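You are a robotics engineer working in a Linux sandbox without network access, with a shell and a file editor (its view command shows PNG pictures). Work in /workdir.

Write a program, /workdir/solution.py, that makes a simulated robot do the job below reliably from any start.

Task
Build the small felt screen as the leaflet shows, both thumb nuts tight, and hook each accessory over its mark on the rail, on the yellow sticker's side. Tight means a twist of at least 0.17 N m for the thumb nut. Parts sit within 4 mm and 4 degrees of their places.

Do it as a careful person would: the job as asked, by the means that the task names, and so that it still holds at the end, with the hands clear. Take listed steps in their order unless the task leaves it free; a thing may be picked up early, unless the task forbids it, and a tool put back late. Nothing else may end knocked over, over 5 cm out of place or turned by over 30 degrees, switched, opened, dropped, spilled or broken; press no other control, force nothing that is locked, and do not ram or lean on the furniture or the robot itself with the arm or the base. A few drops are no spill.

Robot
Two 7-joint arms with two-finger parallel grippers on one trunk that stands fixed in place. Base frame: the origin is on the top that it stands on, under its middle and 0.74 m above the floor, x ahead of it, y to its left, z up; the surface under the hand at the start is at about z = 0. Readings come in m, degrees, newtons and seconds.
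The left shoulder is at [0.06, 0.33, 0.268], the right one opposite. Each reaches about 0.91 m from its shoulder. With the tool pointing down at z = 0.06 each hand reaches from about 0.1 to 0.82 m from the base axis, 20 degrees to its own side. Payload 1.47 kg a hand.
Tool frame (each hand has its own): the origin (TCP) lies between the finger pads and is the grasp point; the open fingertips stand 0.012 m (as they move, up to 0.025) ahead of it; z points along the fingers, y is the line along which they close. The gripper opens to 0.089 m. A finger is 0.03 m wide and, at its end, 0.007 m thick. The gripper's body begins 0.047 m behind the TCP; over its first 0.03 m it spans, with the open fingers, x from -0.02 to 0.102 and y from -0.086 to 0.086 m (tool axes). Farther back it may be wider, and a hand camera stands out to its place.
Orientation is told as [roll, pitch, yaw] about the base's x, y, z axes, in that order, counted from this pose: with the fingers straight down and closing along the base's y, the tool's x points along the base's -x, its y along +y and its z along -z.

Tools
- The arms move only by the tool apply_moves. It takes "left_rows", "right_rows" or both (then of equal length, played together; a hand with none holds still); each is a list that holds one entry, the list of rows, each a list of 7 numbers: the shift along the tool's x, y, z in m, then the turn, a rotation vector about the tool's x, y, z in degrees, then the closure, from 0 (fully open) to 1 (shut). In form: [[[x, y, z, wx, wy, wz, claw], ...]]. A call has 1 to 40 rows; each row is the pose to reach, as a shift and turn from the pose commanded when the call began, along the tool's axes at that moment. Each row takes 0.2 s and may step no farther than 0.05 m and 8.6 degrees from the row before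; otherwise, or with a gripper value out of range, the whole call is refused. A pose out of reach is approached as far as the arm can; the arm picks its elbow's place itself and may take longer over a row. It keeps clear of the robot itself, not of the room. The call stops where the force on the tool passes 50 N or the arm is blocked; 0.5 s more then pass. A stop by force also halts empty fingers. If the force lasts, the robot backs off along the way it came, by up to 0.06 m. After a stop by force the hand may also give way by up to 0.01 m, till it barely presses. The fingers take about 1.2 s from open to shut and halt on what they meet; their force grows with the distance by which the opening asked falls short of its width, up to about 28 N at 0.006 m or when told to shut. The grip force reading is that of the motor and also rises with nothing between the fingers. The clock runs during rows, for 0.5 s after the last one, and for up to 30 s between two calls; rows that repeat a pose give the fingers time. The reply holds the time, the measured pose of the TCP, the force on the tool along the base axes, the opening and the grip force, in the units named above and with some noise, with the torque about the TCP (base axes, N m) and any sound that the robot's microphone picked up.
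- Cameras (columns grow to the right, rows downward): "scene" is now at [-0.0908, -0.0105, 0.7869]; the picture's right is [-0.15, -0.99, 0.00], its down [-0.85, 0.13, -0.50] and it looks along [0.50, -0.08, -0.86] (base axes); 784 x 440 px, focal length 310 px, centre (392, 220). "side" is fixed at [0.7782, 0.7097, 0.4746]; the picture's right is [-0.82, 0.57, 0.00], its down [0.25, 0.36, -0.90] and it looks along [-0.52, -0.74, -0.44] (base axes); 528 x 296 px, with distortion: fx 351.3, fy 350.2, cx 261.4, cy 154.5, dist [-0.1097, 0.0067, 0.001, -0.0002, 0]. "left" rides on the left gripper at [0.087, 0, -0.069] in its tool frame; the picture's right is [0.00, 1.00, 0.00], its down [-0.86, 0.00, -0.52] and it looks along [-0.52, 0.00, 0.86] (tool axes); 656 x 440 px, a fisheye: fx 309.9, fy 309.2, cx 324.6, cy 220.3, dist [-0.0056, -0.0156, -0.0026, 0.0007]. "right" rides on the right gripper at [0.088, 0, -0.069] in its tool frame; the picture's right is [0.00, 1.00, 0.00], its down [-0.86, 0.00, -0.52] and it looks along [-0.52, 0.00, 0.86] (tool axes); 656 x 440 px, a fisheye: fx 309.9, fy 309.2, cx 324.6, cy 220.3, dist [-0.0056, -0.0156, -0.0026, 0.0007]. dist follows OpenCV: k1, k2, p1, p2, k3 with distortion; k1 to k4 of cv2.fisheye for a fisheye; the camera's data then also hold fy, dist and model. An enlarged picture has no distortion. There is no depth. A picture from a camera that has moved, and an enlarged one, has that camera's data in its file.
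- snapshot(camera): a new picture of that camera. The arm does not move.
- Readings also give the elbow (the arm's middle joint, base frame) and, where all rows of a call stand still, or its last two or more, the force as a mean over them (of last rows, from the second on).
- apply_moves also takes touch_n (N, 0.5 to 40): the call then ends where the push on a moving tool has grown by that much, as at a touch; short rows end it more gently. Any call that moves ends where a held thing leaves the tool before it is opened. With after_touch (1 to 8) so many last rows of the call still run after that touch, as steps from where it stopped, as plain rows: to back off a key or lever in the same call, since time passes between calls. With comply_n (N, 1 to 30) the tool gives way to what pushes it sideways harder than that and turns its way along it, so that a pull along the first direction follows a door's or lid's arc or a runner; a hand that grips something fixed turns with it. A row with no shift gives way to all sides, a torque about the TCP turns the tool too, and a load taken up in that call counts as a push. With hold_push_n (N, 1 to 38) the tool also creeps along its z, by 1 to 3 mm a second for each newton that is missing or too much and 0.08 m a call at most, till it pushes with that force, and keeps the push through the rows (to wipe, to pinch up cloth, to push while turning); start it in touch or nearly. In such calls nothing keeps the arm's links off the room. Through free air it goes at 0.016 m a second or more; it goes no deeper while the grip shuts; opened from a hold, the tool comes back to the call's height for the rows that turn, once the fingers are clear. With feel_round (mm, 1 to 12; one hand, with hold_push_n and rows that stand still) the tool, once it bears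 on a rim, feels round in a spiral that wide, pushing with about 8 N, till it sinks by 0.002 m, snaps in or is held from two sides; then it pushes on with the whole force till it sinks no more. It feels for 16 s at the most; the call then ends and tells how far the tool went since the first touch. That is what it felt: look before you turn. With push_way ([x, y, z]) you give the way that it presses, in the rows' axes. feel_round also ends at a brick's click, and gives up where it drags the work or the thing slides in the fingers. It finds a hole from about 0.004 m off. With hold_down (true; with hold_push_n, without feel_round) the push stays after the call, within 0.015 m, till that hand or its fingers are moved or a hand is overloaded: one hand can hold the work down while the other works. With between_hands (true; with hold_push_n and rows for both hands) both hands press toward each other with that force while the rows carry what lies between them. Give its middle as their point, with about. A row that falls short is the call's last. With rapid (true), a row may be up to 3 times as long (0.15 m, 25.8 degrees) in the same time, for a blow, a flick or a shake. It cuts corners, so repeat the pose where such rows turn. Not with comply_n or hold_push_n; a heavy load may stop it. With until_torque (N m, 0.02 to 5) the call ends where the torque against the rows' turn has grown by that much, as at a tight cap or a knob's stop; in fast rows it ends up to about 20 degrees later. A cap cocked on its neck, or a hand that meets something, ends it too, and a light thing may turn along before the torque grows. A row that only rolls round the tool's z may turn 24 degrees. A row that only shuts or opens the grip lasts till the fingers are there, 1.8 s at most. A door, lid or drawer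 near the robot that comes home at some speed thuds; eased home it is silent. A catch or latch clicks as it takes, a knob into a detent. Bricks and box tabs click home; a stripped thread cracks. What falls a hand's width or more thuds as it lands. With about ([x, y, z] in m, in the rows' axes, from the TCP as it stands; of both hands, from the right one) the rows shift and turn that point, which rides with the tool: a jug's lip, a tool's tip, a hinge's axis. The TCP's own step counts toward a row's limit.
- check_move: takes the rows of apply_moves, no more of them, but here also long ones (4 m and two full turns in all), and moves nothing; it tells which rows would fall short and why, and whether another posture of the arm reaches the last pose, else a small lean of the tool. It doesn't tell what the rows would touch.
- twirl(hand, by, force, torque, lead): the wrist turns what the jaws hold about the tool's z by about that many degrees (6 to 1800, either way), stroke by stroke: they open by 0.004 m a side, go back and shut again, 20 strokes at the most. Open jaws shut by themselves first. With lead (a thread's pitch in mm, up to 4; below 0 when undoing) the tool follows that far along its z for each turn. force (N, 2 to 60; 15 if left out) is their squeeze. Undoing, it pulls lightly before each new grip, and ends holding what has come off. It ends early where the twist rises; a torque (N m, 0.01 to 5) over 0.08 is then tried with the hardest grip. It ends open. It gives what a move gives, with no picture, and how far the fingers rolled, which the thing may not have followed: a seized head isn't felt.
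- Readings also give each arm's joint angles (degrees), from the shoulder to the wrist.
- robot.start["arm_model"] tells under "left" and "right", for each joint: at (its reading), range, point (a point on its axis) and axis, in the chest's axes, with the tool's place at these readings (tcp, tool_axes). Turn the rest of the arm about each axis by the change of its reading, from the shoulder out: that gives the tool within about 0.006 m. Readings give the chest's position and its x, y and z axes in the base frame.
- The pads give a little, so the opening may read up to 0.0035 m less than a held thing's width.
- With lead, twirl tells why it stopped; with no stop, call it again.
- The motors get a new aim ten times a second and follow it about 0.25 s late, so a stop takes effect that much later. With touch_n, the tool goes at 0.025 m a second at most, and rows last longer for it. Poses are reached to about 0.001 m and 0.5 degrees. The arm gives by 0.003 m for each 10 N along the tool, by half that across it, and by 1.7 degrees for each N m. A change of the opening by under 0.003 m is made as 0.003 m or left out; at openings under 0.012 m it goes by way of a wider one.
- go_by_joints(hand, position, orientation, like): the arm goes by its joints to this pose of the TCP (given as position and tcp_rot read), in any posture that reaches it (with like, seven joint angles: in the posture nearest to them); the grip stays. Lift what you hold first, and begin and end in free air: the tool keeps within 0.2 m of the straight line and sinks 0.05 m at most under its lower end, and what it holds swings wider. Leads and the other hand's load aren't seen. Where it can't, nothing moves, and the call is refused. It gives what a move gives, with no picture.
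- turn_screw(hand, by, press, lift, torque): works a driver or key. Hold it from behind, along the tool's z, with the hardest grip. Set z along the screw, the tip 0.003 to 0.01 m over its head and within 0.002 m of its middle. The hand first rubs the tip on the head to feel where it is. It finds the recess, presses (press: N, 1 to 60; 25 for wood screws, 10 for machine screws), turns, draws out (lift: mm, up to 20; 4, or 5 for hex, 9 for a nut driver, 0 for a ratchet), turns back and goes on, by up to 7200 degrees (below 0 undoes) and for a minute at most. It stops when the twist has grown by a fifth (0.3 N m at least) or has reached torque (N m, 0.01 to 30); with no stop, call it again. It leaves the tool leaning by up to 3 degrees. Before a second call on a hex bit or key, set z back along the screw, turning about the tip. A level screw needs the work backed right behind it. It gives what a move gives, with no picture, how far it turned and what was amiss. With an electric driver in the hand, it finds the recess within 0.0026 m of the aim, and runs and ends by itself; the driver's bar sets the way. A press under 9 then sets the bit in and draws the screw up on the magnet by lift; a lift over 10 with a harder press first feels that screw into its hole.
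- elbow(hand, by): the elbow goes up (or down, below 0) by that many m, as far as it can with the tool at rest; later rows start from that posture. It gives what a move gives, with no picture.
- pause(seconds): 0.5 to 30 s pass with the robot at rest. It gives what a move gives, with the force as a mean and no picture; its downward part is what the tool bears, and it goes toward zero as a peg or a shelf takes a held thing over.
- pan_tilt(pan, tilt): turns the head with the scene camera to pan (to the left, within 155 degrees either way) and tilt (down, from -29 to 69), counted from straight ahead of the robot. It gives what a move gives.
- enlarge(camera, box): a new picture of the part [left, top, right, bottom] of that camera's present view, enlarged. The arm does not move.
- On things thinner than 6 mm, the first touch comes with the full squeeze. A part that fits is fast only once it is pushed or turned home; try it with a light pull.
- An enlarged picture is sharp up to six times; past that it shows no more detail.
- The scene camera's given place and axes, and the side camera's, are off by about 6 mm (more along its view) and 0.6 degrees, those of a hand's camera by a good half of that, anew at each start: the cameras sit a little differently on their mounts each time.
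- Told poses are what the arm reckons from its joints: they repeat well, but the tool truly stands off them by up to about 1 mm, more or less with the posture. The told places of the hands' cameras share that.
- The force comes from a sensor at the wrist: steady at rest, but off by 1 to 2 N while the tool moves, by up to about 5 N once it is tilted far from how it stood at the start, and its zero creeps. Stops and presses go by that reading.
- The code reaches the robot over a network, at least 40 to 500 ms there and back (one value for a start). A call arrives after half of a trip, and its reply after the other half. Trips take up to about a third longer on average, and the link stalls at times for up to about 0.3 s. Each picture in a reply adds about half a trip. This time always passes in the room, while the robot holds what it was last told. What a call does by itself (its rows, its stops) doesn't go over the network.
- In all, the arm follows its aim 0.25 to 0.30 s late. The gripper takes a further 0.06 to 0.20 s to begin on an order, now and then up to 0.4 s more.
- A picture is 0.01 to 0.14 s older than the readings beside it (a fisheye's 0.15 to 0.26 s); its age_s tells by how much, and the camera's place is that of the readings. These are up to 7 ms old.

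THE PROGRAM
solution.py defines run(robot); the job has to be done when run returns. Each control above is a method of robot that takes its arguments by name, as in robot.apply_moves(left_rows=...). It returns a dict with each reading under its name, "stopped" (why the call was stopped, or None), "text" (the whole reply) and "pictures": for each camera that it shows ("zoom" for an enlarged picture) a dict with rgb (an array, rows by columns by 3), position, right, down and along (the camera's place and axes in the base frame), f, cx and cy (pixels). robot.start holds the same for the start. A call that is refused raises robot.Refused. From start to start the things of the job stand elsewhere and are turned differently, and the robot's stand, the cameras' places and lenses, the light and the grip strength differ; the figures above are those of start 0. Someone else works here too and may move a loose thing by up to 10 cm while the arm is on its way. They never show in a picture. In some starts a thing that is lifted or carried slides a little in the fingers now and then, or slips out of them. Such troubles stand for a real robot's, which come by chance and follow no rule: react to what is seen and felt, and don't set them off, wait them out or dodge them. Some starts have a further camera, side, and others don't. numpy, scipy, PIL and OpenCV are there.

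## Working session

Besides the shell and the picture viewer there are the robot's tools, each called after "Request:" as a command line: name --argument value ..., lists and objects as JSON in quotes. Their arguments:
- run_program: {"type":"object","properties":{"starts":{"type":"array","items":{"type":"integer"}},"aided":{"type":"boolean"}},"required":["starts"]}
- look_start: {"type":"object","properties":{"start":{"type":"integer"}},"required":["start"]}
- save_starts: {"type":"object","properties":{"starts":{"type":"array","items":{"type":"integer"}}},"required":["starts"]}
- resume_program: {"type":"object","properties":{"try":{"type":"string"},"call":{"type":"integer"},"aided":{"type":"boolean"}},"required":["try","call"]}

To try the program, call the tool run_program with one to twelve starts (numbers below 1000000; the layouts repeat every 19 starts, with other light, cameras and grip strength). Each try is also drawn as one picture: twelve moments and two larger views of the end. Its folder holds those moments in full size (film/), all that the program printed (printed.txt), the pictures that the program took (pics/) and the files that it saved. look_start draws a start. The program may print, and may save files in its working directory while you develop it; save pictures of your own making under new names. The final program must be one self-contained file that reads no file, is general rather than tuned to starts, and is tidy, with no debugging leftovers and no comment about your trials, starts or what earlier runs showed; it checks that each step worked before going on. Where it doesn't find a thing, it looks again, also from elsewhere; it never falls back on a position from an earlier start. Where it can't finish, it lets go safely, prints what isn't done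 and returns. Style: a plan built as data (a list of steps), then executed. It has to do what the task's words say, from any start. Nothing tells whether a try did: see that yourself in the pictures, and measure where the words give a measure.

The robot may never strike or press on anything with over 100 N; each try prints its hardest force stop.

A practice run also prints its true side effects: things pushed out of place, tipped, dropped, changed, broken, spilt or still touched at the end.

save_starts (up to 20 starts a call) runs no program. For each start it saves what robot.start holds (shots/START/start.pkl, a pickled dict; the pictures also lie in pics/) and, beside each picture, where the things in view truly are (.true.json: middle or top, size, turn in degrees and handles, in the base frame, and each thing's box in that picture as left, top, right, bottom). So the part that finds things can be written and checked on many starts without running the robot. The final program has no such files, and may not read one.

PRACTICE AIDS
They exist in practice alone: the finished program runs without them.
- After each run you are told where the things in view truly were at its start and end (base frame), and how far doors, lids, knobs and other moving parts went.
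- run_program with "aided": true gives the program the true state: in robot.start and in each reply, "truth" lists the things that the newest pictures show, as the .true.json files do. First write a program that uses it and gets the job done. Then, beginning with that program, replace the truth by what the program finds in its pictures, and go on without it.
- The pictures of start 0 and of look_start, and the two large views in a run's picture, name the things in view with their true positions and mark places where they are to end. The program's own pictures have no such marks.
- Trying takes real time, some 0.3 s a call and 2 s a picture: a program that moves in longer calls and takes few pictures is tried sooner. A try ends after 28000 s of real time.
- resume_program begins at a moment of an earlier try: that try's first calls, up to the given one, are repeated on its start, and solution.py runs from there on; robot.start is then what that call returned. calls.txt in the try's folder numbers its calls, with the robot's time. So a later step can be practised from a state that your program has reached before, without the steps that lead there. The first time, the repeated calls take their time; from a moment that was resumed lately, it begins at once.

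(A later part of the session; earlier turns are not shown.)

```bash
cd /workdir && ls && ls dev dev/src && wc -l dev/src/*.py && cat dev/resume.txt
```

```text
dev
pics
runs
shots
solution.py
start0
dev:
acc.py
base0.py
build.py
cam.py
debug.py
ds.py
e1.py
ed.py
ev.py
final_v5.py
g1.json
g1.py
g1b.json
g2.py
g3.py
g4.py
g5.py
g6.py
g7.py
g8.py
g9.py
h1.py
h2.py
h3.py
h4.py
leaf.py
lg.sh
lib.py
list.py
list2.py
m0.png
m1.py
m12.png
m16.png
m2.py
m3.py
m4.png
m4.py
m5.py
m8.png
mock.py
mont.py
o1
o2
p0.png
p1.png
p1.py
p2.py
p5.png
resume.txt
src
src_v1
src_v2
src_v4
sum.py
t.png
t1.py
t2.py
t3.py
t4.py
t5.py
t6.py
t7.py
vis.py
x1.py
x2.py
x3.py
x4.py
x5.py
x6.py
x7.py
x8.py
x9.py
x_survey.py
xcfg.py
xdrop.py

dev/src:
10_geometry.py
20_shapes.py
30_vision.py
40_motion.py
45_things.py
50_bench.py
60_hands.py
70_job.py
80_run.py
   107 dev/src/10_geometry.py
   283 dev/src/20_shapes.py
   322 dev/src/30_vision.py
   252 dev/src/40_motion.py
   155 dev/src/45_things.py
   360 dev/src/50_bench.py
   250 dev/src/60_hands.py
   430 dev/src/70_job.py
    29 dev/src/80_run.py
  2188 total
```

```bash
cd /workdir && cat dev/src/10_geometry.py dev/src/20_shapes.py
```

```text
"""Builds the small felt screen of the leaflet and hangs its four accessories on the rail.

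The parts are found by matching their models to the pictures. The job is the list PLAN; each
step fetches one part, lines it up with its place by the hand's camera, sets it in by touch and
checks the result. Lengths are in m and angles in degrees, except where a name or a comment says mm.
"""
import collections
import copy
import functools
import itertools
from dataclasses import dataclass, replace

import cv2
import numpy as np
from scipy.spatial import ConvexHull, Delaunay
from scipy.spatial.transform import Rotation

MM = 0.001
FULL_OPENING = 0.0888


class Setback(Exception):
    """An attempt did not work out; the step may be tried again."""


class Refusal(Setback):
    """The robot did not accept a call, and nothing moved."""


class Mishap(Setback):
    """A setback that came by chance and says nothing against the way that was chosen."""


# ---------------------------------------------------------------- poses (4 x 4 matrices)

def frame(x=0.0, y=0.0, z=0.0, yaw=0.0, pitch=0.0, roll=0.0):
    pose = np.eye(4)
    pose[:3, :3] = Rotation.from_euler("xyz", [roll, pitch, yaw], degrees=True).as_matrix()
    pose[:3, 3] = x, y, z
    return pose


def nudge(vector):
    """The pose of a shift and a rotation vector in radians."""
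    pose = np.eye(4)
    pose[:3, :3] = cv2.Rodrigues(np.asarray(vector[3:6], float))[0]
    pose[:3, 3] = vector[:3]
    return pose


def as_vector(pose):
    return np.r_[pose[:3, 3], Rotation.from_matrix(pose[:3, :3]).as_rotvec()]


def inverse(pose):
    return np.linalg.inv(pose)


def carry(pose, points):
    return np.asarray(points, float) @ pose[:3, :3].T + pose[:3, 3]


def carry_all(poses, points):
    return points @ poses[:, :3, :3].transpose(0, 2, 1) + poses[:, None, :3, 3]


def shifted(pose, shift):
    moved = pose.copy()
    moved[:3, 3] += shift
    return moved


def raised(pose, height):
    return shifted(pose, [0.0, 0.0, height])


def heading(pose):
    return np.degrees(np.arctan2(pose[1, 0], pose[0, 0]))


def tilt(pose):
    """The angle between the pose's z axis and straight up."""
    return np.degrees(np.arccos(np.clip(pose[2, 2], -1, 1)))


def level(pose, z=0.0):
    """The pose set upright at a height."""
    return frame(*pose[:2, 3], z, heading(pose))


def gap_between(a, b):
    """Distance and angle between two poses."""
    step = as_vector(inverse(a) @ b)
    return np.linalg.norm(step[:3]), np.degrees(np.linalg.norm(step[3:]))


def lengths(vectors):
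    return np.linalg.norm(vectors, axis=-1)


def wrap(angle):
    return (angle + 180.0) % 360.0 - 180.0


FINGERS_DOWN = np.diag([-1.0, 1.0, -1.0, 1.0])


# ---------------------------------------------------------------- models of the parts

class Shape:
    """A rigid thing as boxes and upright cylinders, with the edges and colours that a camera sees.

    The building methods take mm.
    """

    def __init__(self, colour=None):
        self.colour = colour
        self.boxes = np.zeros((0, 2, 3))
        self.drums = []
        self.points = np.zeros((0, 3))
        self.tangents = np.zeros((0, 3))
        self.labels = np.zeros(0, int)
        self.spots, self.marks = [], []
        self.members = [self]

    def add_edges(self, points, tangents, labels=0):
        """Points with the same label belong to one edge."""
        labels = np.broadcast_to(labels, len(points)) + self.labels.max(initial=0) + 1
        self.points = np.vstack([self.points, points])
        self.tangents = np.vstack([self.tangents, np.broadcast_to(tangents, np.shape(points))])
        self.labels = np.r_[self.labels, labels]

    def line(self, start, end):
        start, end = np.array(start, float), np.array(end, float)
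        length = np.linalg.norm(end - start)
        count = int(np.clip(length / 3, 3, 36))
        share = np.linspace(0, 1, 2 * count + 1)[1::2, None] * 0.9 + 0.05
        self.add_edges((start + share * (end - start)) * MM, (end - start) / length, np.arange(count) // 18)

    def rectangle(self, xs, ys, z):
        for x in xs:
            self.line((x, ys[0], z), (x, ys[1], z))
        for y in ys:
            self.line((xs[0], y, z), (xs[1], y, z))

    def circle(self, x, y, z, radius, count=24):
        angle = np.linspace(0, 2 * np.pi, count, endpoint=False)
        ring = np.c_[np.cos(angle), np.sin(angle), 0 * angle]
        self.add_edges((ring * radius + (x, y, z)) * MM, np.cross([0, 0, 1], ring), np.arange(count) * 4 // count)

    def box(self, xs, ys, zs, edges="top bottom sides", inset=0.15):
        """A solid; its edges are drawn in a little because they are rounded."""
        self.boxes = np.vstack([self.boxes, [np.array([xs, ys, zs]).T * MM]])
        xs, ys, zs = ((low + inset, high - inset) for low, high in (xs, ys, zs))
        if "top" in edges:
            self.rectangle(xs, ys, zs[1])
        if "bottom" in edges:
            self.rectangle(xs, ys, zs[0])
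        if "sides" in edges:
            for x, y in itertools.product(xs, ys):
                self.line((x, y, zs[0]), (x, y, zs[1]))

    def drum(self, radius, low, high):
        self.drums.append((0.0, 0.0, low * MM, high * MM, radius * MM))

    def paint(self, colour, xs, ys, zs):
        self.spots += [(colour, np.array(spot) * MM) for spot in itertools.product(xs, ys, zs)]

    def spots_at(self, pose):
        """The colours and places of the spots; marks show only while the top is up."""
        return self.marks + self.spots if tilt(pose) < 40 else self.spots

    def include(self, other, pose):
        """Adds another shape; one with solids may be turned by quarter turns only."""
        self.add_edges(carry(pose, other.points), other.tangents @ pose[:3, :3].T, other.labels)
        self.spots += [(colour, carry(pose, spot)) for colour, spot in other.spots]
        self.boxes = np.vstack([self.boxes, np.sort(carry(pose, other.boxes), axis=1)])
        self.drums += [(*carry(pose, (x, y, low)), carry(pose, (x, y, high))[2], radius)
                       for x, y, low, high, radius in other.drums]
        self.members += other.members

    def above(self, height):
        """The same shape without the edges below a height (m)."""
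        upper, keep = copy.copy(self), self.points[:, 2] > height
        upper.points, upper.tangents, upper.labels = self.points[keep], self.tangents[keep], self.labels[keep]
        return upper

    def solids(self):
        """All solids as boxes."""
        drums = [[(x - r, y - r, low), (x + r, y + r, high)] for x, y, low, high, r in self.drums]
        return np.array([*self.boxes, *drums]).reshape(-1, 2, 3)

    def corners(self):
        return np.array([c for box in self.solids() for c in itertools.product(*box.T)])

    def middle(self):
        return (self.corners().min(0) + self.corners().max(0)) / 2

    def skin(self):
        """Points all over the solids' faces."""
        grids = []
        for low, high in self.solids():
            ticks = [np.linspace(a, b, int((b - a) / (11 * MM)) + 2) for a, b in zip(low, high)]
            grid = np.array(list(itertools.product(*ticks)))
            grids.append(grid[((grid == low) | (grid == high)).any(1)])
        return np.vstack(grids)

    def hides(self, points, eye, grow=-0.45 * MM):
        """Which of the points this shape covers from the eye; all in the shape's axes."""
        ray = eye - points
        ray[np.abs(ray) < 1e-9] = 1e-9
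        hidden = np.zeros(len(points), bool)
        for low, high in self.boxes:
            a, b = (low - grow - points) / ray, (high + grow - points) / ray
            enter, leave = np.minimum(a, b).max(1), np.maximum(a, b).min(1)
            hidden |= (enter < leave) & (leave > 0) & (enter < 1)
        for x, y, low, high, radius in self.drums:
            a, b = (low - grow - points[:, 2]) / ray[:, 2], (high + grow - points[:, 2]) / ray[:, 2]
            enter, leave = np.maximum(np.minimum(a, b), 0), np.minimum(np.maximum(a, b), 1)
            start, way = points[:, :2] - (x, y), ray[:, :2]
            nearest = np.clip(-(start * way).sum(1) / (way ** 2).sum(1), enter, leave)
            hidden |= (enter < leave) & (lengths(start + nearest[:, None] * way) < radius + grow)
        return hidden

    def edges_from(self, eye):
        """Points, tangents and labels of the edges that show from the eye."""
        points, tangents, labels = [self.points], [self.tangents], [self.labels]
        for x, y, low, high, radius in self.drums:
            distance = np.hypot(eye[0] - x, eye[1] - y)
            for side in (-1, 1) if distance > 3 * radius else ():
                angle = np.arctan2(eye[1] - y, eye[0] - x) + side * np.arccos(radius / distance)
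                heights = np.linspace(low, high, 10)[1:-1]
                points.append([(x + radius * np.cos(angle), y + radius * np.sin(angle), z) for z in heights])
                tangents.append([(0, 0, 1)] * len(heights))
                labels.append([labels[-1][-1] + 1] * len(heights))
        points, tangents, labels = np.vstack(points), np.vstack(tangents), np.concatenate(labels)
        shown = ~self.hides(points, eye)
        return points[shown], tangents[shown], labels[shown]


def span(middle, size):
    return middle - size / 2, middle + size / 2


def foot_shape():
    shape = Shape("dark")
    shape.box(span(0, 350), span(0, 105), (2, 10), "top bottom", 0.25)
    for x in (-150, 150):
        for side in (-1, 1):
            shape.box(span(x + side * 15.25, 4), span(12.5, 28.5), (10, 32), "")
            shape.box(span(x, 34.5), span(12.5 + side * 12.25, 4), (10, 32), "")
        shape.rectangle(span(x, 27.4), span(12.5, 21.1), 31.7)
        shape.rectangle(span(x, 33.9), span(12.5, 27.8), 31.7)
        shape.rectangle(span(x, 34.5), span(12.5, 28.5), 10.1)
    shape.rectangle((-30, 30), (-47.6, -33.3), 10.4)
    shape.paint("yellow", (0, -22, 22), (-40.5,), (10,))
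    shape.paint("dark", (-165, 165, -110, 110, -50, 50), (44, -40), (10,))
    return shape


def post_shape():
    shape = Shape()
    for side in (-1, 1):
        shape.box(span(0, 26), span(side * 7.6, 4.8), (0, 155), inset=0.1)
    shape.box(span(0, 14), span(0, 10.4), (0, 155), "")
    for x, z in itertools.product((-6.9, 6.9), (0.1, 154.9)):
        shape.line((x, -5, z), (x, 5, z))
    shape.drum(3, 155, 177)
    shape.circle(0, 0, 177.9, 2.0, 10)
    shape.paint("edged", (0,), (0,), (150, 20, 85, 52, 118))
    shape.paint("plain", (-9, 9), (-7, 7), (150,))
    return shape


def panel_shape(colour, thickness=9):
    shape = Shape(colour if colour in HUES else None)
    shape.box(span(0, 284), span(0, thickness), (0, 66), inset=0.1)
    shape.paint(colour, (0, -132, 132, -90, 90, -45, 45), (0,), (63, 35))
    return shape


def rail_shape():
    shape = Shape()
    shape.box(span(0, 330), span(0, 20), (0, 14), inset=0.25)
    for x, z in itertools.product((-150, 150), (0, 14)):
        shape.circle(x, 0, z, 4.25, 12)
    for x in (-96, -32, 32, 96):
        shape.rectangle(span(x, 16), span(0, 9), 14.1)
    shape.marks = [("dark" if x % 64 else "light", np.array([x, 0, 14]) * MM) for x in (32, 64, 0, -96, 96, -32)]
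    shape.paint("edged", (160, -160, 0, 80, -80), (0,), (7,))
    shape.paint("light", (-125, -64, 125), (0,), (14,))
    return shape


def nut_shape():
    shape = Shape("dark")
    shape.drum(7.8, 0, 11)
    shape.drum(12.3, 11, 21.7)
    shape.circle(0, 0, 0.1, 7.8, 20)
    shape.circle(0, 0, 11.2, 12.2, 28)
    shape.circle(0, 0, 21.5, 12.2, 28)
    shape.paint("dark", (0, -6, 6), (0, -6, 6), (21,))
    return shape


def accessory_shape(colour, width, height, depth, rim):
    """The origin lies under the middle of the hook's gap, and y points to the hook's lip."""
    shape, xs, front = Shape(colour), span(0, width - 2 if rim else width), -13.9 - depth
    shape.box(xs, (-13.5, 13.5), (height - 3, height), "top", 0.2)
    shape.box(xs, (-13.5, -10.5), (0, height - 3), "sides", 0.2)
    shape.box(xs, (10.5, 13.5), (height - 17, height - 3), "bottom sides", 0.2)
    for x in xs:
        shape.line((x * 0.99, -10, height - 2.8), (x * 0.99, 10, height - 2.8))
    if rim:
        shape.box(span(0, width), (front, -13.5), (0, rim), "top bottom")
        shape.rectangle(span(0, width - 4.6), (front + 2.3, -15.8), rim - 0.2)
        for x in span(0, width - 0.8):
            shape.line((x, front + 0.4, 0), (x, front + 0.4, rim))
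    else:
        shape.box(span(0, width - 2), (front + 5.5, -13.5), (0, 5.5), "top bottom", 0.2)
        shape.box(xs, (front, front + 5.5), (0, 24.3), inset=0.2)
    across = (4 - width / 2, width / 2 - 4)
    shape.paint(colour, (0,), (0,), (height,))
    shape.paint(colour, across, (front + 4, -18), (rim or 6,))
    shape.paint(colour, across, (9, -9), (height,))
    shape.paint(colour, across, (front + 4, -15), (4,))
    return shape


def post_holder_shape():
    shape = Shape()
    shape.box(span(0, 60), span(0, 120), (0, 12), "top bottom")
    for y in (-35, 35):
        shape.rectangle(span(0, 39.7), span(y, 33.7), 27.85)
        for side in (-1, 1):
            shape.box(span(side * 17, 6), span(y, 34), (12, 28), "")
            shape.box(span(0, 40), span(y + side * 14, 6), (12, 28), "")
    shape.paint("wood", (0,), (0,), (12,))
    shape.paint("wood", (-25, 25), (-54, 54, 0), (12,))
    return shape


def panel_holder_shape():
    shape = Shape()
    shape.box(span(0, 140), span(0, 80), (0, 12), "bottom")
    for y in (-33, -15, 15, 33):
        shape.box(span(0, 140), span(y, 8), (12, 28), "")
    return shape


def leaflet_shape():
    """The leaning sheet with its printed frames, on the steps of a solid wedge; y runs to its back."""
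    shape, sheet = Shape(), Shape()
    sheet.rectangle((10, 192), (18, 75), 0)
    sheet.rectangle((-197, 0, 197), (10, 275), 0)
    sheet.rectangle((-197, 197), (98, 187), 0)
    for colour, x in (("green", 120), ("red", 52), ("yellow", 86), ("purple", 155)):
        sheet.paint(colour, (x,), (42,), (0,))
    sheet.paint("dark", (22, 180), (28,), (0,))
    sheet.paint("light", (-180, -20), (30, 80), (0,))
    shape.include(sheet, frame(0, -97.5 * MM, 0, roll=62))
    for low in range(0, 265, 22):
        shape.box(span(0, 420), (-96.5 + (low + 22) * 0.53, 96.5), (low, low + 22), "")
    return shape


def fingertip_reach(opening):
    """How far the fingertips stand ahead of the TCP."""
    return np.sqrt(0.055 ** 2 - (opening / 2 - 0.009) ** 2) - 0.0298


@functools.lru_cache(None)
def gripper_shape(opening, camera=True):
    """The gripper in the tool's axes."""
    shape, tip, inner = Shape(), fingertip_reach(opening) / MM, opening / 2 / MM
    for side in (-1, 1):
        for half, ys, zs in ((16, (0, 7), (tip - 42, tip)), (10, (7, 13), (tip - 42, tip - 10)),
                             (16, (4, 18), (tip - 70, tip - 40)), (8, (18, 50 - inner / 6), (-85, tip - 50))):
            shape.box((-half, half), sorted(side * (inner + y) for y in ys), zs, "")
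    shape.box((-26, 32), (-52, 52), (-85, -47), "")
    shape.box((-37, 37), (-52, 52), (-160, -85), "")
    shape.box((-57, -37), (-20, 20), (-122, -81), "")
    if camera:
        shape.box((37, 80), (-6, 6), (-128, -88), "")
        shape.box((77, 113), (-13, 13), (-101, -65), "")
    return shape
```

```bash
cd /workdir && cat dev/src/30_vision.py dev/src/40_motion.py
```

```text
# ---------------------------------------------------------------- pictures and model matching

HUES = {"red": (0, 16), "wood": (32, 14), "yellow": (47, 16), "green": (140, 30),
        "blue": (212, 18), "purple": (266, 22)}


def ramp(values, low, high):
    return np.clip((values - low) / (high - low), 0, 1)


class View:
    """A camera at a pose; covers() lists the (shape, pose) of all that may stand in its way."""

    def __init__(self, data, eye, covers=list):
        self.size = np.array(np.shape(data["rgb"])[1::-1])
        self.eye = eye
        self.covers = covers
        self.focal = np.array([data["f"], data.get("fy", data["f"])], float)
        self.centre = np.array([data["cx"], data["cy"]], float) - 0.5
        self.fisheye = np.array(data["dist"]) if data.get("model") == "fisheye" else None

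    def project(self, points):
        local = (points - self.eye[:3, 3]) @ self.eye[:3, :3]
        if self.fisheye is None:
            return local[..., :2] / np.maximum(local[..., 2:], 1e-3) * self.focal + self.centre
        radius = lengths(local[..., :2]) + 1e-12
        angle = np.arctan2(radius, local[..., 2])
        bent = angle * np.polyval([*self.fisheye[::-1], 1], angle ** 2)
        return local[..., :2] * (bent / radius)[..., None] * self.focal + self.centre

    def inside(self, pixels, margin=0.0):
        return ((pixels > margin) & (pixels < self.size - 1 - margin)).all(-1)

    def shows(self, points, own, margin=2.0):
        """Which points lie in the picture with nothing in front of them but their own shape."""
        shown = self.inside(self.project(points), margin)
        for shape, pose in self.covers():
            if shape not in own.members and shown.any():
                back = inverse(pose)
                shown[shown] = ~shape.hides(carry(back, points[shown]), carry(back, self.eye[:3, 3]), 0.8 * MM)
        return shown

    def pixel_size(self, place):
        return np.linalg.norm(place - self.eye[:3, 3]) / self.focal[0]


class Picture(View):
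    def __init__(self, data, eye, covers=list):
        super().__init__(data, eye, covers)
        self.rgb = np.asarray(data["rgb"], np.float32)
        self.white = self.table_colour()
        self.tones = cv2.GaussianBlur(100 * np.sqrt(self.rgb / self.white + 0.02), (0, 0), 0.9)
        self.tints = {}

    def table_colour(self):
        pixels = self.rgb[::4, ::4].reshape(-1, 3) + 1
        level = pixels.mean(1)
        light = pixels[level >= 0.72 * np.percentile(level, 90)]
        return np.median(light, axis=0)

    @staticmethod
    def sample(image, pixels):
        pixels = np.clip(pixels, -9, 9999).astype(np.float32)
        return cv2.remap(image, pixels[..., 0], pixels[..., 1], cv2.INTER_LINEAR)

    def tint(self, colour):
        """How well each pixel goes with the colour, from 0 to 1."""
        if colour == "edged" and colour not in self.tints:
            plain = self.edge_layers(1).max(0) < 0.4
            table = self.eye[2, 3] / max(-self.eye[2, 2], 0.5) / self.focal[0]
            self.tints[colour] = ramp(cv2.distanceTransform(np.uint8(plain), cv2.DIST_L2, 3) * table, 20 * MM, 12 * MM)
        if colour not in self.tints:
            balanced = cv2.GaussianBlur((self.rgb / self.white).astype(np.float32), (0, 0), 1.0)
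            hue, strength, level = cv2.split(cv2.cvtColor(balanced, cv2.COLOR_RGB2HSV))
            plain = ramp(strength * np.minimum(level / 0.3, 1), 0.4, 0.25)
            if colour in HUES:
                middle, width = HUES[colour]
                least = {"yellow": 0.45, "wood": 0.2}.get(colour, 0.22)
                match = ramp(np.abs(wrap(hue - middle)), 1.5 * width, 0.8 * width)
                match *= ramp(strength, least, least + 0.12) * ramp(level, 0.08, 0.16)
            else:
                match = plain * {"dark": ramp(level, 0.68, 0.52), "light": ramp(level, 0.45, 0.7),
                                 "grey": ramp(level, 0.9, 0.72) * ramp(level, 0.1, 0.2),
                                 "plain": ramp(level, 0.2, 0.35)}[colour]
            self.tints[colour] = match.astype(np.float32)
        return self.tints[colour]

    def look_up(self, image, pixels, *layer):
        """The image's values at the pixels, and a half for those outside."""
        cells = np.clip(np.rint(pixels), 0, self.size - 1).astype(int)
        return np.where(self.inside(pixels), image[(*layer, cells[..., 1], cells[..., 0])], 0.5)

    def colour_at(self, colour, points):
        return self.look_up(self.tint(colour), self.project(points))

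    def edge_layers(self, slack):
        """For eight directions, how clearly an edge runs that way within slack pixels."""
        across, down = (cv2.Sobel(self.tones, cv2.CV_32F, *way) / 8 for way in ((1, 0), (0, 1)))
        noise = max(np.percentile(lengths(across), 40), 0.25)
        disc = cv2.getStructuringElement(cv2.MORPH_ELLIPSE, (2 * int(slack) + 1,) * 2)
        layers = []
        for angle in np.arange(8) * np.pi / 8:
            change = lengths(down * np.cos(angle) - across * np.sin(angle))
            change -= 1.2 * lengths(across * np.cos(angle) + down * np.sin(angle))
            layer = cv2.dilate(np.sqrt(ramp(change, 1.5 * noise, 5 * noise + 4)), disc)
            layers.append(cv2.GaussianBlur(layer, (0, 0), 0.4 * slack + 0.3))
        return np.array(layers)

    def match_edges(self, shape, pose, reach):
        """Looks for the shape's edges within reach of where the pose puts them.

        Gives for each edge point in view its place, how far the picture's edge lies off (m),
        how that distance changes as the point moves, how distinct the edge is (0 for none), and
        how many points share its edge.
        """
        points, tangents, labels = shape.edges_from(carry(inverse(pose), self.eye[:3, 3]))
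        points, tangents = carry(pose, points), tangents @ pose[:3, :3].T
        shown = self.shows(points, shape, 5)
        points, tangents, labels = points[shown], tangents[shown], labels[shown]
        if not len(points):
            return points, np.zeros(0), points, np.zeros(0), labels
        pixels = self.project(points)
        slopes = np.stack([self.project(points + step) - pixels for step in np.eye(3) * 1e-5], -1) / 1e-5
        along = np.einsum("nij,nj->ni", slopes, tangents)
        along /= lengths(along)[:, None] + 1e-9
        normal = along[:, ::-1] * (1, -1)
        levers = np.einsum("ni,nij->nj", normal, slopes)
        scale = lengths(levers)
        width = max(reach * np.median(scale), 1.5)
        steps = np.arange(-np.ceil(width) - 2, np.ceil(width) + 2.1, 0.5)
        line = pixels[:, None] + steps[:, None] * normal[:, None]
        profile = np.mean([self.sample(self.tones, line + k * along[:, None]) for k in (-3, -1.5, 0, 1.5, 3)], 0)
        change, steps = lengths(profile[:, 2:] - profile[:, :-2]), steps[1:-1]
        before, here, after = change[:, :-2], change[:, 1:-1], change[:, 2:]
        steps = steps[1:-1]
        peaks = (here >= before) & (here > after) & (np.abs(steps) <= width) & self.inside(line[:, 2:-2], 2)
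        rating = peaks * np.sqrt(here) * np.exp(-0.7 * (steps / width) ** 2)
        best = np.arange(len(points)), rating.argmax(1)
        bend = np.minimum(before[best] - 2 * here[best] + after[best], -1e-6)
        offset = steps[best[1]] + 0.25 * np.clip((before[best] - after[best]) / bend, -2, 2)
        noise = max(np.percentile(change, 30), 0.25)
        distinct = ramp(here[best], 2 * noise, 6 * noise + 1.5) * peaks[best]
        return points, offset / scale, levers / scale[:, None], distinct, np.bincount(labels)[labels]

    def spill(self, shape, pose):
        """How much of the shape's own colour there is just outside its outline."""
        if not shape.colour:
            return 0.0
        mask = np.zeros(self.size[::-1], np.uint8)
        for pixels in self.project(carry(pose, shape.corners())).reshape(-1, 8, 2):
            cv2.fillConvexPoly(mask, cv2.convexHull(np.clip(pixels, -9999, 9999).astype(np.int32)), 1)
        away = cv2.distanceTransform(1 - mask, cv2.DIST_L2, 3) * self.pixel_size(pose[:3, 3])
        ring = self.tint(shape.colour)[(away > 2.5 * MM) & (away < 8 * MM)]
        return ring.mean() if len(ring) else 0.0

    def edge_agreement(self, shape, pose):
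        """How well the picture's edges confirm the shape at this pose, from 0 to 1, and the share
        of the shape's edges that is in view."""
        slack = max(0.5 * MM, 0.8 * self.pixel_size(pose[:3, 3]))
        points, offset, _, distinct, _ = self.match_edges(shape, pose, 2.5 * slack)
        if len(points) < 8:
            return 0.0, 0.0
        return (np.mean(ramp(distinct, 0, 0.5) * (np.abs(offset) < slack)),
                len(points) / len(shape.edges_from(carry(inverse(pose), self.eye[:3, 3]))[0]))

    def colour_agreement(self, shape, pose):
        colours, spots = zip(*shape.spots_at(pose))
        spots = carry(pose, spots)
        return np.mean([self.colour_at(colours[index], spots[index])
                        for index in np.flatnonzero(self.shows(spots, shape))] or [1.0])


def rate(pictures, shape, pose):
    """The pictures' agreement with the shape's edges, weighted by how much each shows of them."""
    ratings, shares = np.transpose([picture.edge_agreement(shape, pose) for picture in pictures])
    return float(ratings @ shares / max(shares.sum(), 1e-3))


def likeness(pictures, shape, pose):
    """How much the pictures look like the shape at the pose by edges and colours, from 0 to 1.
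    Each may put it a little elsewhere, as the arm's readings are not exact."""
    ratings, shares = np.transpose([
        picture.edge_agreement(shape, fit([picture], shape, pose, (0.4, 0.4, 0.4, 0.1, 0.1, 0.2), 1 * MM))
        for picture in pictures])
    colours = [0.5 + 0.5 * picture.colour_agreement(shape, pose) for picture in pictures]
    return float(ratings * colours @ shares / max(shares.sum(), 0.15))


def search(picture, shape, guess, distance, angle):
    """The poses that look most like the shape, the best first, among those that lie as the guess
    does but are shifted over the table by up to distance and turned by up to angle."""
    (colour, spot), *spots = shape.spots_at(guess)
    anchor = carry(guess, spot)
    step = np.clip(distance / 12, 1 * MM, 3.5 * MM)
    ticks = np.arange(-distance, distance + step / 2, step)
    places = anchor + np.stack(np.meshgrid(ticks, ticks, [0.0]), -1).reshape(-1, 3)
    places = places[picture.colour_at(colour, places) > 0.3]
    if distance > 0.05:
        places = places[picture.shows(places, shape) & (places[:, 0] > -0.05)]
    radius = lengths((carry(guess, shape.points) - anchor)[:, :2]).max()
    turns = np.linspace(-angle, angle, 2 * int(np.radians(angle) * radius / step / 1.3) + 1)
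    turned = np.array([frame(yaw=turn) @ shifted(guess, -anchor) for turn in turns])

    def sift(batch):
        """The places and turns at which the spots have about the right colours, and how much they miss."""
        place, turn = np.repeat(batch, len(turns)), np.tile(np.arange(len(turns)), len(batch))
        misses = np.zeros(len(place))
        for index, (colour, spot) in enumerate(spots):
            misses += 1 - picture.colour_at(colour, places[place] + carry_all(turned, spot[None])[turn, 0])
            keep = misses < 1.2 + 0.3 * index
            place, turn, misses = place[keep], turn[keep], misses[keep]
        return place, turn, misses

    batches = np.array_split(np.arange(len(places)), len(places) * len(turns) // 50000 + 1)
    place, turn, misses = map(np.concatenate, zip(*map(sift, batches)))
    if not len(place):
        return
    keep = np.argsort(misses)[:200000]
    poses, misses = turned[turn[keep]], 0.5 * misses[keep] / len(spots)
    poses[:, :3, 3] += places[place[keep]]
    layers = picture.edge_layers(max(0.7 * step / picture.pixel_size(places.mean(0)), 1))
    for count in (16, 90):
        ratings = rate_edges(picture, layers, shape, poses, count) - misses
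        keep = np.argsort(-ratings)[:6000]
        poses, misses, ratings = poses[keep], misses[keep], ratings[keep]
    corners = carry_all(poses, shape.corners()[[0, -1]])
    while ratings.max() > 0:
        yield poses[ratings.argmax()]
        ratings[lengths(corners - corners[ratings.argmax()]).max(1) < 3.5 * step] = 0


def rate_edges(picture, layers, shape, poses, count):
    """How well the picture's edges go with the shape at each of many poses, judged by some points."""
    eyes = np.einsum("nji,nj->ni", poses[:, :3, :3], picture.eye[:3, 3] - poses[:, :3, 3])
    sides, ratings = np.rint(4 * eyes / lengths(eyes)[:, None]) @ (1, 10, 100), np.zeros(len(poses))
    for side in np.unique(sides):
        members = np.flatnonzero(sides == side)
        points, tangents, _ = shape.edges_from(eyes[members].mean(0))
        some = slice(None, None, len(points) // count + 1)
        pixels = picture.project(carry_all(poses[members], points[some]))
        way = picture.project(carry_all(poses[members], points[some] + 1e-4 * tangents[some])) - pixels
        direction = np.rint(np.arctan2(way[..., 1], way[..., 0]) * 8 / np.pi).astype(int) % 8
        ratings[members] = picture.look_up(layers, pixels, direction).mean(1)
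    return ratings


def edge_equations(picture, shape, pose, reach):
    """Edge points with weighted offsets and levers; points far off or faint count for little."""
    points, offset, levers, distinct, company = picture.match_edges(shape, pose, reach)
    spread = max(0.3 * reach, 0.15 * MM, 0.3 * picture.pixel_size(pose[:3, 3]))
    weight = np.sqrt(distinct / (1 + (offset / spread) ** 2) * 2 / np.maximum(company, 3)) / spread
    return points, offset * weight, levers * weight[:, None]


def moment_rows(points, levers, pose):
    """How the offsets change with a small shift and turn of a body, in the axes of its pose."""
    return np.c_[levers @ pose[:3, :3], np.cross(points - pose[:3, 3], levers) @ pose[:3, :3]]


def narrowing(reach):
    """Search widths from reach down to half a millimetre, each used twice."""
    count = max(2, int(np.log(reach / (0.5 * MM)) / np.log(1.6)) + 1)
    return np.repeat(np.geomspace(reach, 0.5 * MM, count), 2)


def fit(pictures, shape, guess, doubt, reach, pivot=None):
    """The pose near the guess at which the shape's edges lie on those of the pictures.

    doubt tells how far the guess may be off, in mm along and degrees about the axes of the pivot,
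    which are the base's axes at the shape's origin unless given.
    """
    pivot = frame(*guess[:3, 3]) if pivot is None else pivot
    inner = inverse(pivot) @ guess
    stiffness = np.diag(1 / np.r_[np.array(doubt[:3]) * MM, np.radians(doubt[3:])])
    moved = pivot
    for width in narrowing(reach):
        rows, wanted = [stiffness], [-stiffness @ as_vector(inverse(pivot) @ moved)]
        for picture in pictures:
            points, offset, levers = edge_equations(picture, shape, moved @ inner, width)
            rows.append(moment_rows(points, levers, moved))
< truncated lines 281-289 >
..., shape, p), *(inverse(guesses[0] @ pivot) @ p @ pivot)[:2, 3] * 1e3) for p in poses])  #D
    return max(poses, key=lambda pose: rate(pictures, shape, pose) - 20 * lengths(carry(pose - guesses[0], pivot[:3, 3])))


def fit_mount(pictures, shape, poses):
    """Finds how a hand's camera sits off its told place, from views of one thing on the table
    and the pose that each of them gives for it.

    Each view may also be shifted a little by itself, as the arm's readings are not exact.
    Gives the camera's correction and the thing's pose.
    """
    doubt = np.r_[[4 * MM] * 3, [0.006] * 3, 0.02, 0.02, 1e-5, 1e-5, 1e-5, 0.1, [0.35 * MM] * 3 * len(poses)]
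    state = np.r_[np.zeros(12), np.ravel([(poses[0] - pose)[:3, 3] for pose in poses])]
    told, upright = [picture.eye for picture in pictures], frame(*poses[0][:2, 3])
    state[14::3] -= poses[0][2, 3]
    for width in narrowing(2.5 * MM):
        place = upright @ nudge(state[6:12])
        placed = place @ frame(yaw=heading(poses[0]))
        rows, wanted = [np.diag(1 / doubt)], [-state / doubt]
        for index, picture in enumerate(pictures):
            own = slice(12 + 3 * index, 15 + 3 * index)
            picture.eye = shifted(told[index] @ nudge(state[:6]), state[own])
            points, offset, levers = edge_equations(picture, shape, placed, width)
            block = np.zeros((len(points), len(doubt)))
            block[:, :6] = -moment_rows(points, levers, picture.eye)
            block[:, 6:12] = moment_rows(points, levers, place)
            block[:, own] = -levers
            rows.append(block)
            wanted.append(offset)
        state += np.linalg.lstsq(np.vstack(rows) * doubt, np.concatenate(wanted), rcond=None)[0] * doubt
    log("mount", show(nudge(state[:6])), "own", state[12:] * 1e3)  #D
    return nudge(state[:6]), placed


# ---------------------------------------------------------------- the arms

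def read_pose(reply, side):
    roll, pitch, yaw = reply[side + "_tcp_rot"]
    return frame(*reply[side + "_position"], yaw, pitch, roll) @ FINGERS_DOWN


def camera_pose(data):
    pose = frame(*data["position"])
    pose[:3, :3] = Rotation.from_matrix(np.transpose([data["right"], data["down"], data["along"]])).as_matrix()
    return pose


class Chain:
    """An arm's joints and links, from the robot's description of them."""

    def __init__(self, start, side):
        model, turn = start["arm_model"][side], np.array(start["chest axes"])
        self.rest = np.array(model["at"])
        self.limits = np.array(model["range"])
        self.points = np.array(model["point"]) @ turn + start["chest position"]
        self.axes = np.array(model["axis"]) @ turn
        self.axes /= lengths(self.axes)[:, None]
        self.twists = np.zeros((7, 4, 4))
        self.twists[:, :3, :3] = np.cross(np.eye(3), self.axes[:, None])
        self.twists[:, :3, 3] = np.cross(self.points, self.axes)
        self.tool = read_pose(start, side)
        self.shoulder = self.points[1]
        shoulder, upper, elbow, wrist, flange = self.points[[1, 2, 3, 5, 6]]
        forearm = wrist + self.axes[4] * ((elbow - wrist) @ self.axes[4])
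        limbs = [(1, shoulder, upper, 0.075), (3, elbow, forearm, 0.07), (3, forearm, wrist, 0.06),
                 (5, flange - 0.03 * self.tool[:3, 2], flange - 0.11 * self.tool[:3, 2], 0.05)]
        self.balls = [(link, np.linspace(a, b, int(lengths(b - a) / 0.05) + 2), radius)
                      for link, a, b, radius in limbs]

    def links(self, joints):
        """How each link has moved since the start, for a list of postures."""
        angles = np.radians(np.atleast_2d(joints) - self.rest)[..., None, None]
        moved = np.eye(4) + np.sin(angles) * self.twists + (1 - np.cos(angles)) * (self.twists @ self.twists)
        for joint in range(1, 7):
            moved[:, joint] = moved[:, joint - 1] @ moved[:, joint]
        return moved

    def tool_poses(self, joints):
        return self.links(joints)[:, 6] @ self.tool

    def limbs(self, joints):
        """Centres (by posture) and radii of balls that cover the arm."""
        links = self.links(joints)
        centres = [carry_all(links[:, link], points) for link, points, _ in self.balls]
        return np.concatenate(centres, 1), np.concatenate([[radius] * len(p) for _, p, radius in self.balls])

    def postures(self, pose):
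        """Postures that reach the pose with room to spare, those with the elbow highest first."""
        x, y = pose[:2, 3] - 0.2 * pose[:2, 2] - self.shoulder[:2]
        swivels = np.array([0.0, -25.0, 25.0, -50.0, 50.0])
        joints = np.tile([np.degrees(np.arctan2(y, x)) * self.axes[0, 2], 0, 0, 120, 0, 60, 0], (len(swivels), 1))
        joints[:, 2] = swivels
        joints[:, 0] -= swivels
        free = [0, 1, 3, 4, 5, 6]
        for turn in range(22):
            links = self.links(joints)
            tools = links[:, 6] @ self.tool
            axes = np.einsum("njab,jb->nja", links[..., :3, :3], self.axes)
            points = np.einsum("njab,jb->nja", links[..., :3, :3], self.points) + links[..., :3, 3]
            twist = Rotation.from_matrix(pose[:3, :3] @ tools[:, :3, :3].transpose(0, 2, 1)).as_rotvec()
            error = np.c_[pose[:3, 3] - tools[:, :3, 3], 0.2 * twist]
            if turn < 2:
                joints[:, 6] += np.degrees((twist * axes[:, 6]).sum(1))
                continue
            if lengths(error).max() < 0.02 * MM:
                break
            slopes = np.concatenate([np.cross(axes, tools[:, None, :3, 3] - points), 0.2 * axes], 2)[:, free]
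            step = np.linalg.solve(slopes @ slopes.transpose(0, 2, 1) + 1e-5 * np.eye(6), slopes @ error[..., None])
            joints[:, free] += np.degrees(step[..., 0] / np.maximum(np.abs(step).max(1) / 0.35, 1))
        joints = wrap(joints)
        spare = np.minimum(joints - self.limits[:, 0], self.limits[:, 1] - joints) > (5, 5, 5, 5, 5, 5, 9)
        return joints[(lengths(error) < 0.2 * MM) & spare.all(1) & (joints[:, 3] > 32) & (np.abs(joints[:, 4]) < 100)]


class Arm:
    """Moves one arm and takes pictures with its camera.

    load is the thing in its fingers, hold that thing's pose in the tool's axes, and berths are the
    poses that it came from and is bound for.
    """

    def __init__(self, robot, side):
        self.robot, self.side = robot, side
        self.chain = Chain(robot.start, side)
        self.read(robot.start)
        self.aim = self.pose
        self.closure = 0.0
        self.lens = robot.start["pictures"][side]
        self.mount = inverse(self.pose) @ camera_pose(self.lens)
        self.load, self.hold, self.berths = None, None, []
        self.base = Obstacles()
        self.base.add(frame(*self.chain.shoulder[:2]), (0, 0, 0), (0, 0, 0.15), 0.062)
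        self.base.add(frame(*self.chain.shoulder), (0, 0, -0.07), (0, 0, 0), 0.095)

    def read(self, reply):
        self.reply = reply
        self.pose = read_pose(reply, self.side)
        self.joints = np.array(reply[self.side + "_joint angles"], float)
        self.force = np.array(reply.get(self.side + "_mean force", reply[self.side + "_force"]), float)
        self.width = reply[self.side + "_width"]

    def call(self, control, **arguments):
        """Runs one of the robot's controls and tells why it stopped, if it did."""
        try:
            self.read(getattr(self.robot, control)(**arguments))
        except self.robot.Refused as refusal:
            raise Refusal(f"the {self.side} arm cannot do that ({refusal})") from None
        self.aim, stopped = self.pose, self.reply["stopped"]
        log("  " + control, self.side, {k: v for k, v in arguments.items() if np.ndim(v) == 0 and k != "hand"} or "", show(self.pose), self.force, self.width, stopped or "", level=2)  #D
        if self.load and (self.width < 2.5 * MM or "left the tool" in (stopped or "")):
            thing, self.load = self.load, None
            log("SLIPPED", thing.name, "after", self.reply["t"] - DEBUG["lifted"], "s", show(self.pose @ self.hold), "from", show(thing.pose))  #D
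            below = level(self.pose @ self.hold)
            thing.pose = next((pose for pose in self.berths[::-1] if lengths((pose - below)[:2, 3]) < 0.06), below)
            thing.lost = True
            raise Mishap(f"the {thing.name} slipped out of the fingers")
        return stopped

    def rows(self, vectors):
        return {self.side + "_rows": [[[*map(float, vector[:3]), *map(float, np.degrees(vector[3:])), self.closure]
                                       for vector in vectors]]}

    def play(self, vectors, **options):
        """Runs rows of shift and turn, and keeps track of the pose that the arm aims at."""
        aim, before = self.aim @ nudge(vectors[-1]), self.force
        stopped = self.call("apply_moves", **self.rows(vectors), **options)
        distance, angle = gap_between(self.pose, aim)
        pressing = lengths(self.force - before) > 1.5 and distance < 8 * MM
        if not stopped and (pressing or (distance < 1.6 * MM and angle < 0.7)):
            self.aim = aim
        return stopped

    def move(self, goal, pace=20 * MM, rest=1, **options):
        """Goes straight to the pose, by pace for each row, and rests there for some rows."""
        way = as_vector(inverse(self.aim) @ goal)
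        count = int(np.clip(np.ceil(max(lengths(way[:3]) / pace, np.degrees(lengths(way[3:])) / 6)), 1, 40 - rest))
        return self.play([way * min(row / count, 1) for row in range(1, count + rest + 1)], **options)

    def reach(self, goal, pace=20 * MM, **options):
        """As move, but the arm has to get there."""
        stopped = self.move(goal, pace, **options)
        distance, angle = gap_between(self.pose, goal)
        if stopped or distance > 3 * MM or angle > 2:
            raise Setback(f"the {self.side} hand fell short ({stopped or 'out of reach'})")

    def steer(self, goal, point, pace=2 * MM, **options):
        """Goes to the pose, and shifts the hand till the point (in its axes) is over its place."""
        aim = goal
        for enough in (0.55, 0.55, 0.7, 0.85, 1.0, 1.2, 1.4):
            self.reach(aim, pace, **options)
            miss = (carry(goal, point) - carry(self.pose, point)) * (1, 1, 0)
            if np.abs(miss).max() < enough * MM:
                break
            aim = shifted(aim, miss * 0.7)

    def rise(self, height, pace=8 * MM, **options):
        self.reach(raised(self.aim, height), pace, **options)

    def open_to(self, width):
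        self.closure = float(np.clip(1 - width / FULL_OPENING, 0, 1))
        self.play(np.zeros((3, 6)))

    def swing(self, joints):
        """Goes to the posture joint by joint, in hops that are short enough to be nearly straight."""
        count = int(np.max(np.abs(joints - self.joints) / (35, 25, 35, 30, 35, 35, 120))) + 1
        for hop in np.linspace(self.joints, joints, count + 1)[1:]:
            goal = self.chain.tool_poses(hop)[0]
            turn = Rotation.from_matrix((goal @ FINGERS_DOWN)[:3, :3]).as_euler("xyz", degrees=True)
            try:
                stopped = self.call("go_by_joints", hand=self.side, position=goal[:3, 3].tolist(),
                                    orientation=turn.tolist(), like=hop.tolist())
            except Refusal:
                log("NOTE hop refused", self.side, show(goal))  #D
                stopped = self.move(goal, touch_n=10)
            if stopped or gap_between(self.pose, goal)[0] > 10 * MM:
                raise Setback(f"the {self.side} arm was stopped ({stopped or 'out of reach'})")

    def may_reach(self, pose):
        """Asks the robot whether it would let the hand go to the pose."""
        rows = self.rows([as_vector(inverse(self.aim) @ pose)])
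        text = self.robot.check_move(**rows)["text"]
        return "every row is in reach" in text or "another posture of the arm reaches" in text

    def photograph(self, covers, points=None, margin=15 * MM):
        """An enlarged picture round the points, or the whole view if they fill much of it."""
        view, half = View(self.lens, self.pose @ self.mount), np.inf
        if points is not None:
            points = np.atleast_2d(points)
            pixels = np.clip(view.project(points), 0, view.size)
            half = max(np.ptp(pixels, axis=0).max() / 2 + margin / view.pixel_size(points.mean(0)), 50)
        if half > 150:
            data = self.robot.snapshot(camera=self.side)["pictures"][self.side]
        else:
            middle = np.clip((pixels.min(0) + pixels.max(0)) / 2, half, view.size - half)
            box = [int(value) for value in (*(middle - half), *(middle + half))]
            data = self.robot.enlarge(camera=self.side, box=box)["pictures"]["zoom"]
        hand = self.hand_and_load(camera=False)
        return Picture(data, view.eye, lambda: hand + covers())

    def hand_and_load(self, camera=True):
        """Their shapes and poses."""
        load = [(self.load.shape, self.pose @ self.hold)] if self.load else []
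        return [(gripper_shape(round(self.width, 3), camera), self.pose), *load]


# ---------------------------------------------------------------- free space

class Obstacles:
    """Boxes with a rounded margin, which also serve as balls and upright rods."""

    def __init__(self):
        self.poses, self.halves, self.radii = np.zeros((0, 4, 4)), np.zeros((0, 3)), np.zeros(0)

    def add(self, pose, low, high, radius=0.0):
        low, high = np.array(low, float), np.array(high, float)
        self.poses = np.vstack([self.poses, [shifted(pose, pose[:3, :3] @ (low + high) / 2)]])
        self.halves = np.vstack([self.halves, (high - low) / 2])
        self.radii = np.r_[self.radii, radius]

    def add_thing(self, shape, pose):
        for low, high in shape.solids():
            self.add(pose, low, high)
        return self

    def add_limbs(self, chain, joints):
        centres, radii = chain.limbs(joints)
        for centre, radius in zip(centres[0], radii):
            self.add(frame(*centre), (0, 0, 0), (0, 0, 0), radius + 15 * MM)
        return self

    def distance(self, points, radii=0.0):
        """The least gap between the points, or balls round them, and the obstacles; 0.1 at most."""
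        points, least = points.reshape(-1, 3).T.copy(), 0.1
        radii = np.tile(radii, points.shape[1] // np.size(radii))
        middles = self.poses[:, :3, 3]
        bounds = lengths(middles - np.clip(middles, points.min(1), points.max(1))) - lengths(self.halves) - self.radii
        for index in np.argsort(bounds):
            if bounds[index] - radii.max() > least:
                break
            local = self.poses[index, :3, :3].T @ (points - middles[index, :, None])
            beyond = np.abs(local) - self.halves[index, :, None]
            gaps = np.sqrt((np.maximum(beyond, 0) ** 2).sum(0)) + np.minimum(beyond.max(0), 0) - radii
            least = min(least, gaps.min() - self.radii[index])
        return least
```

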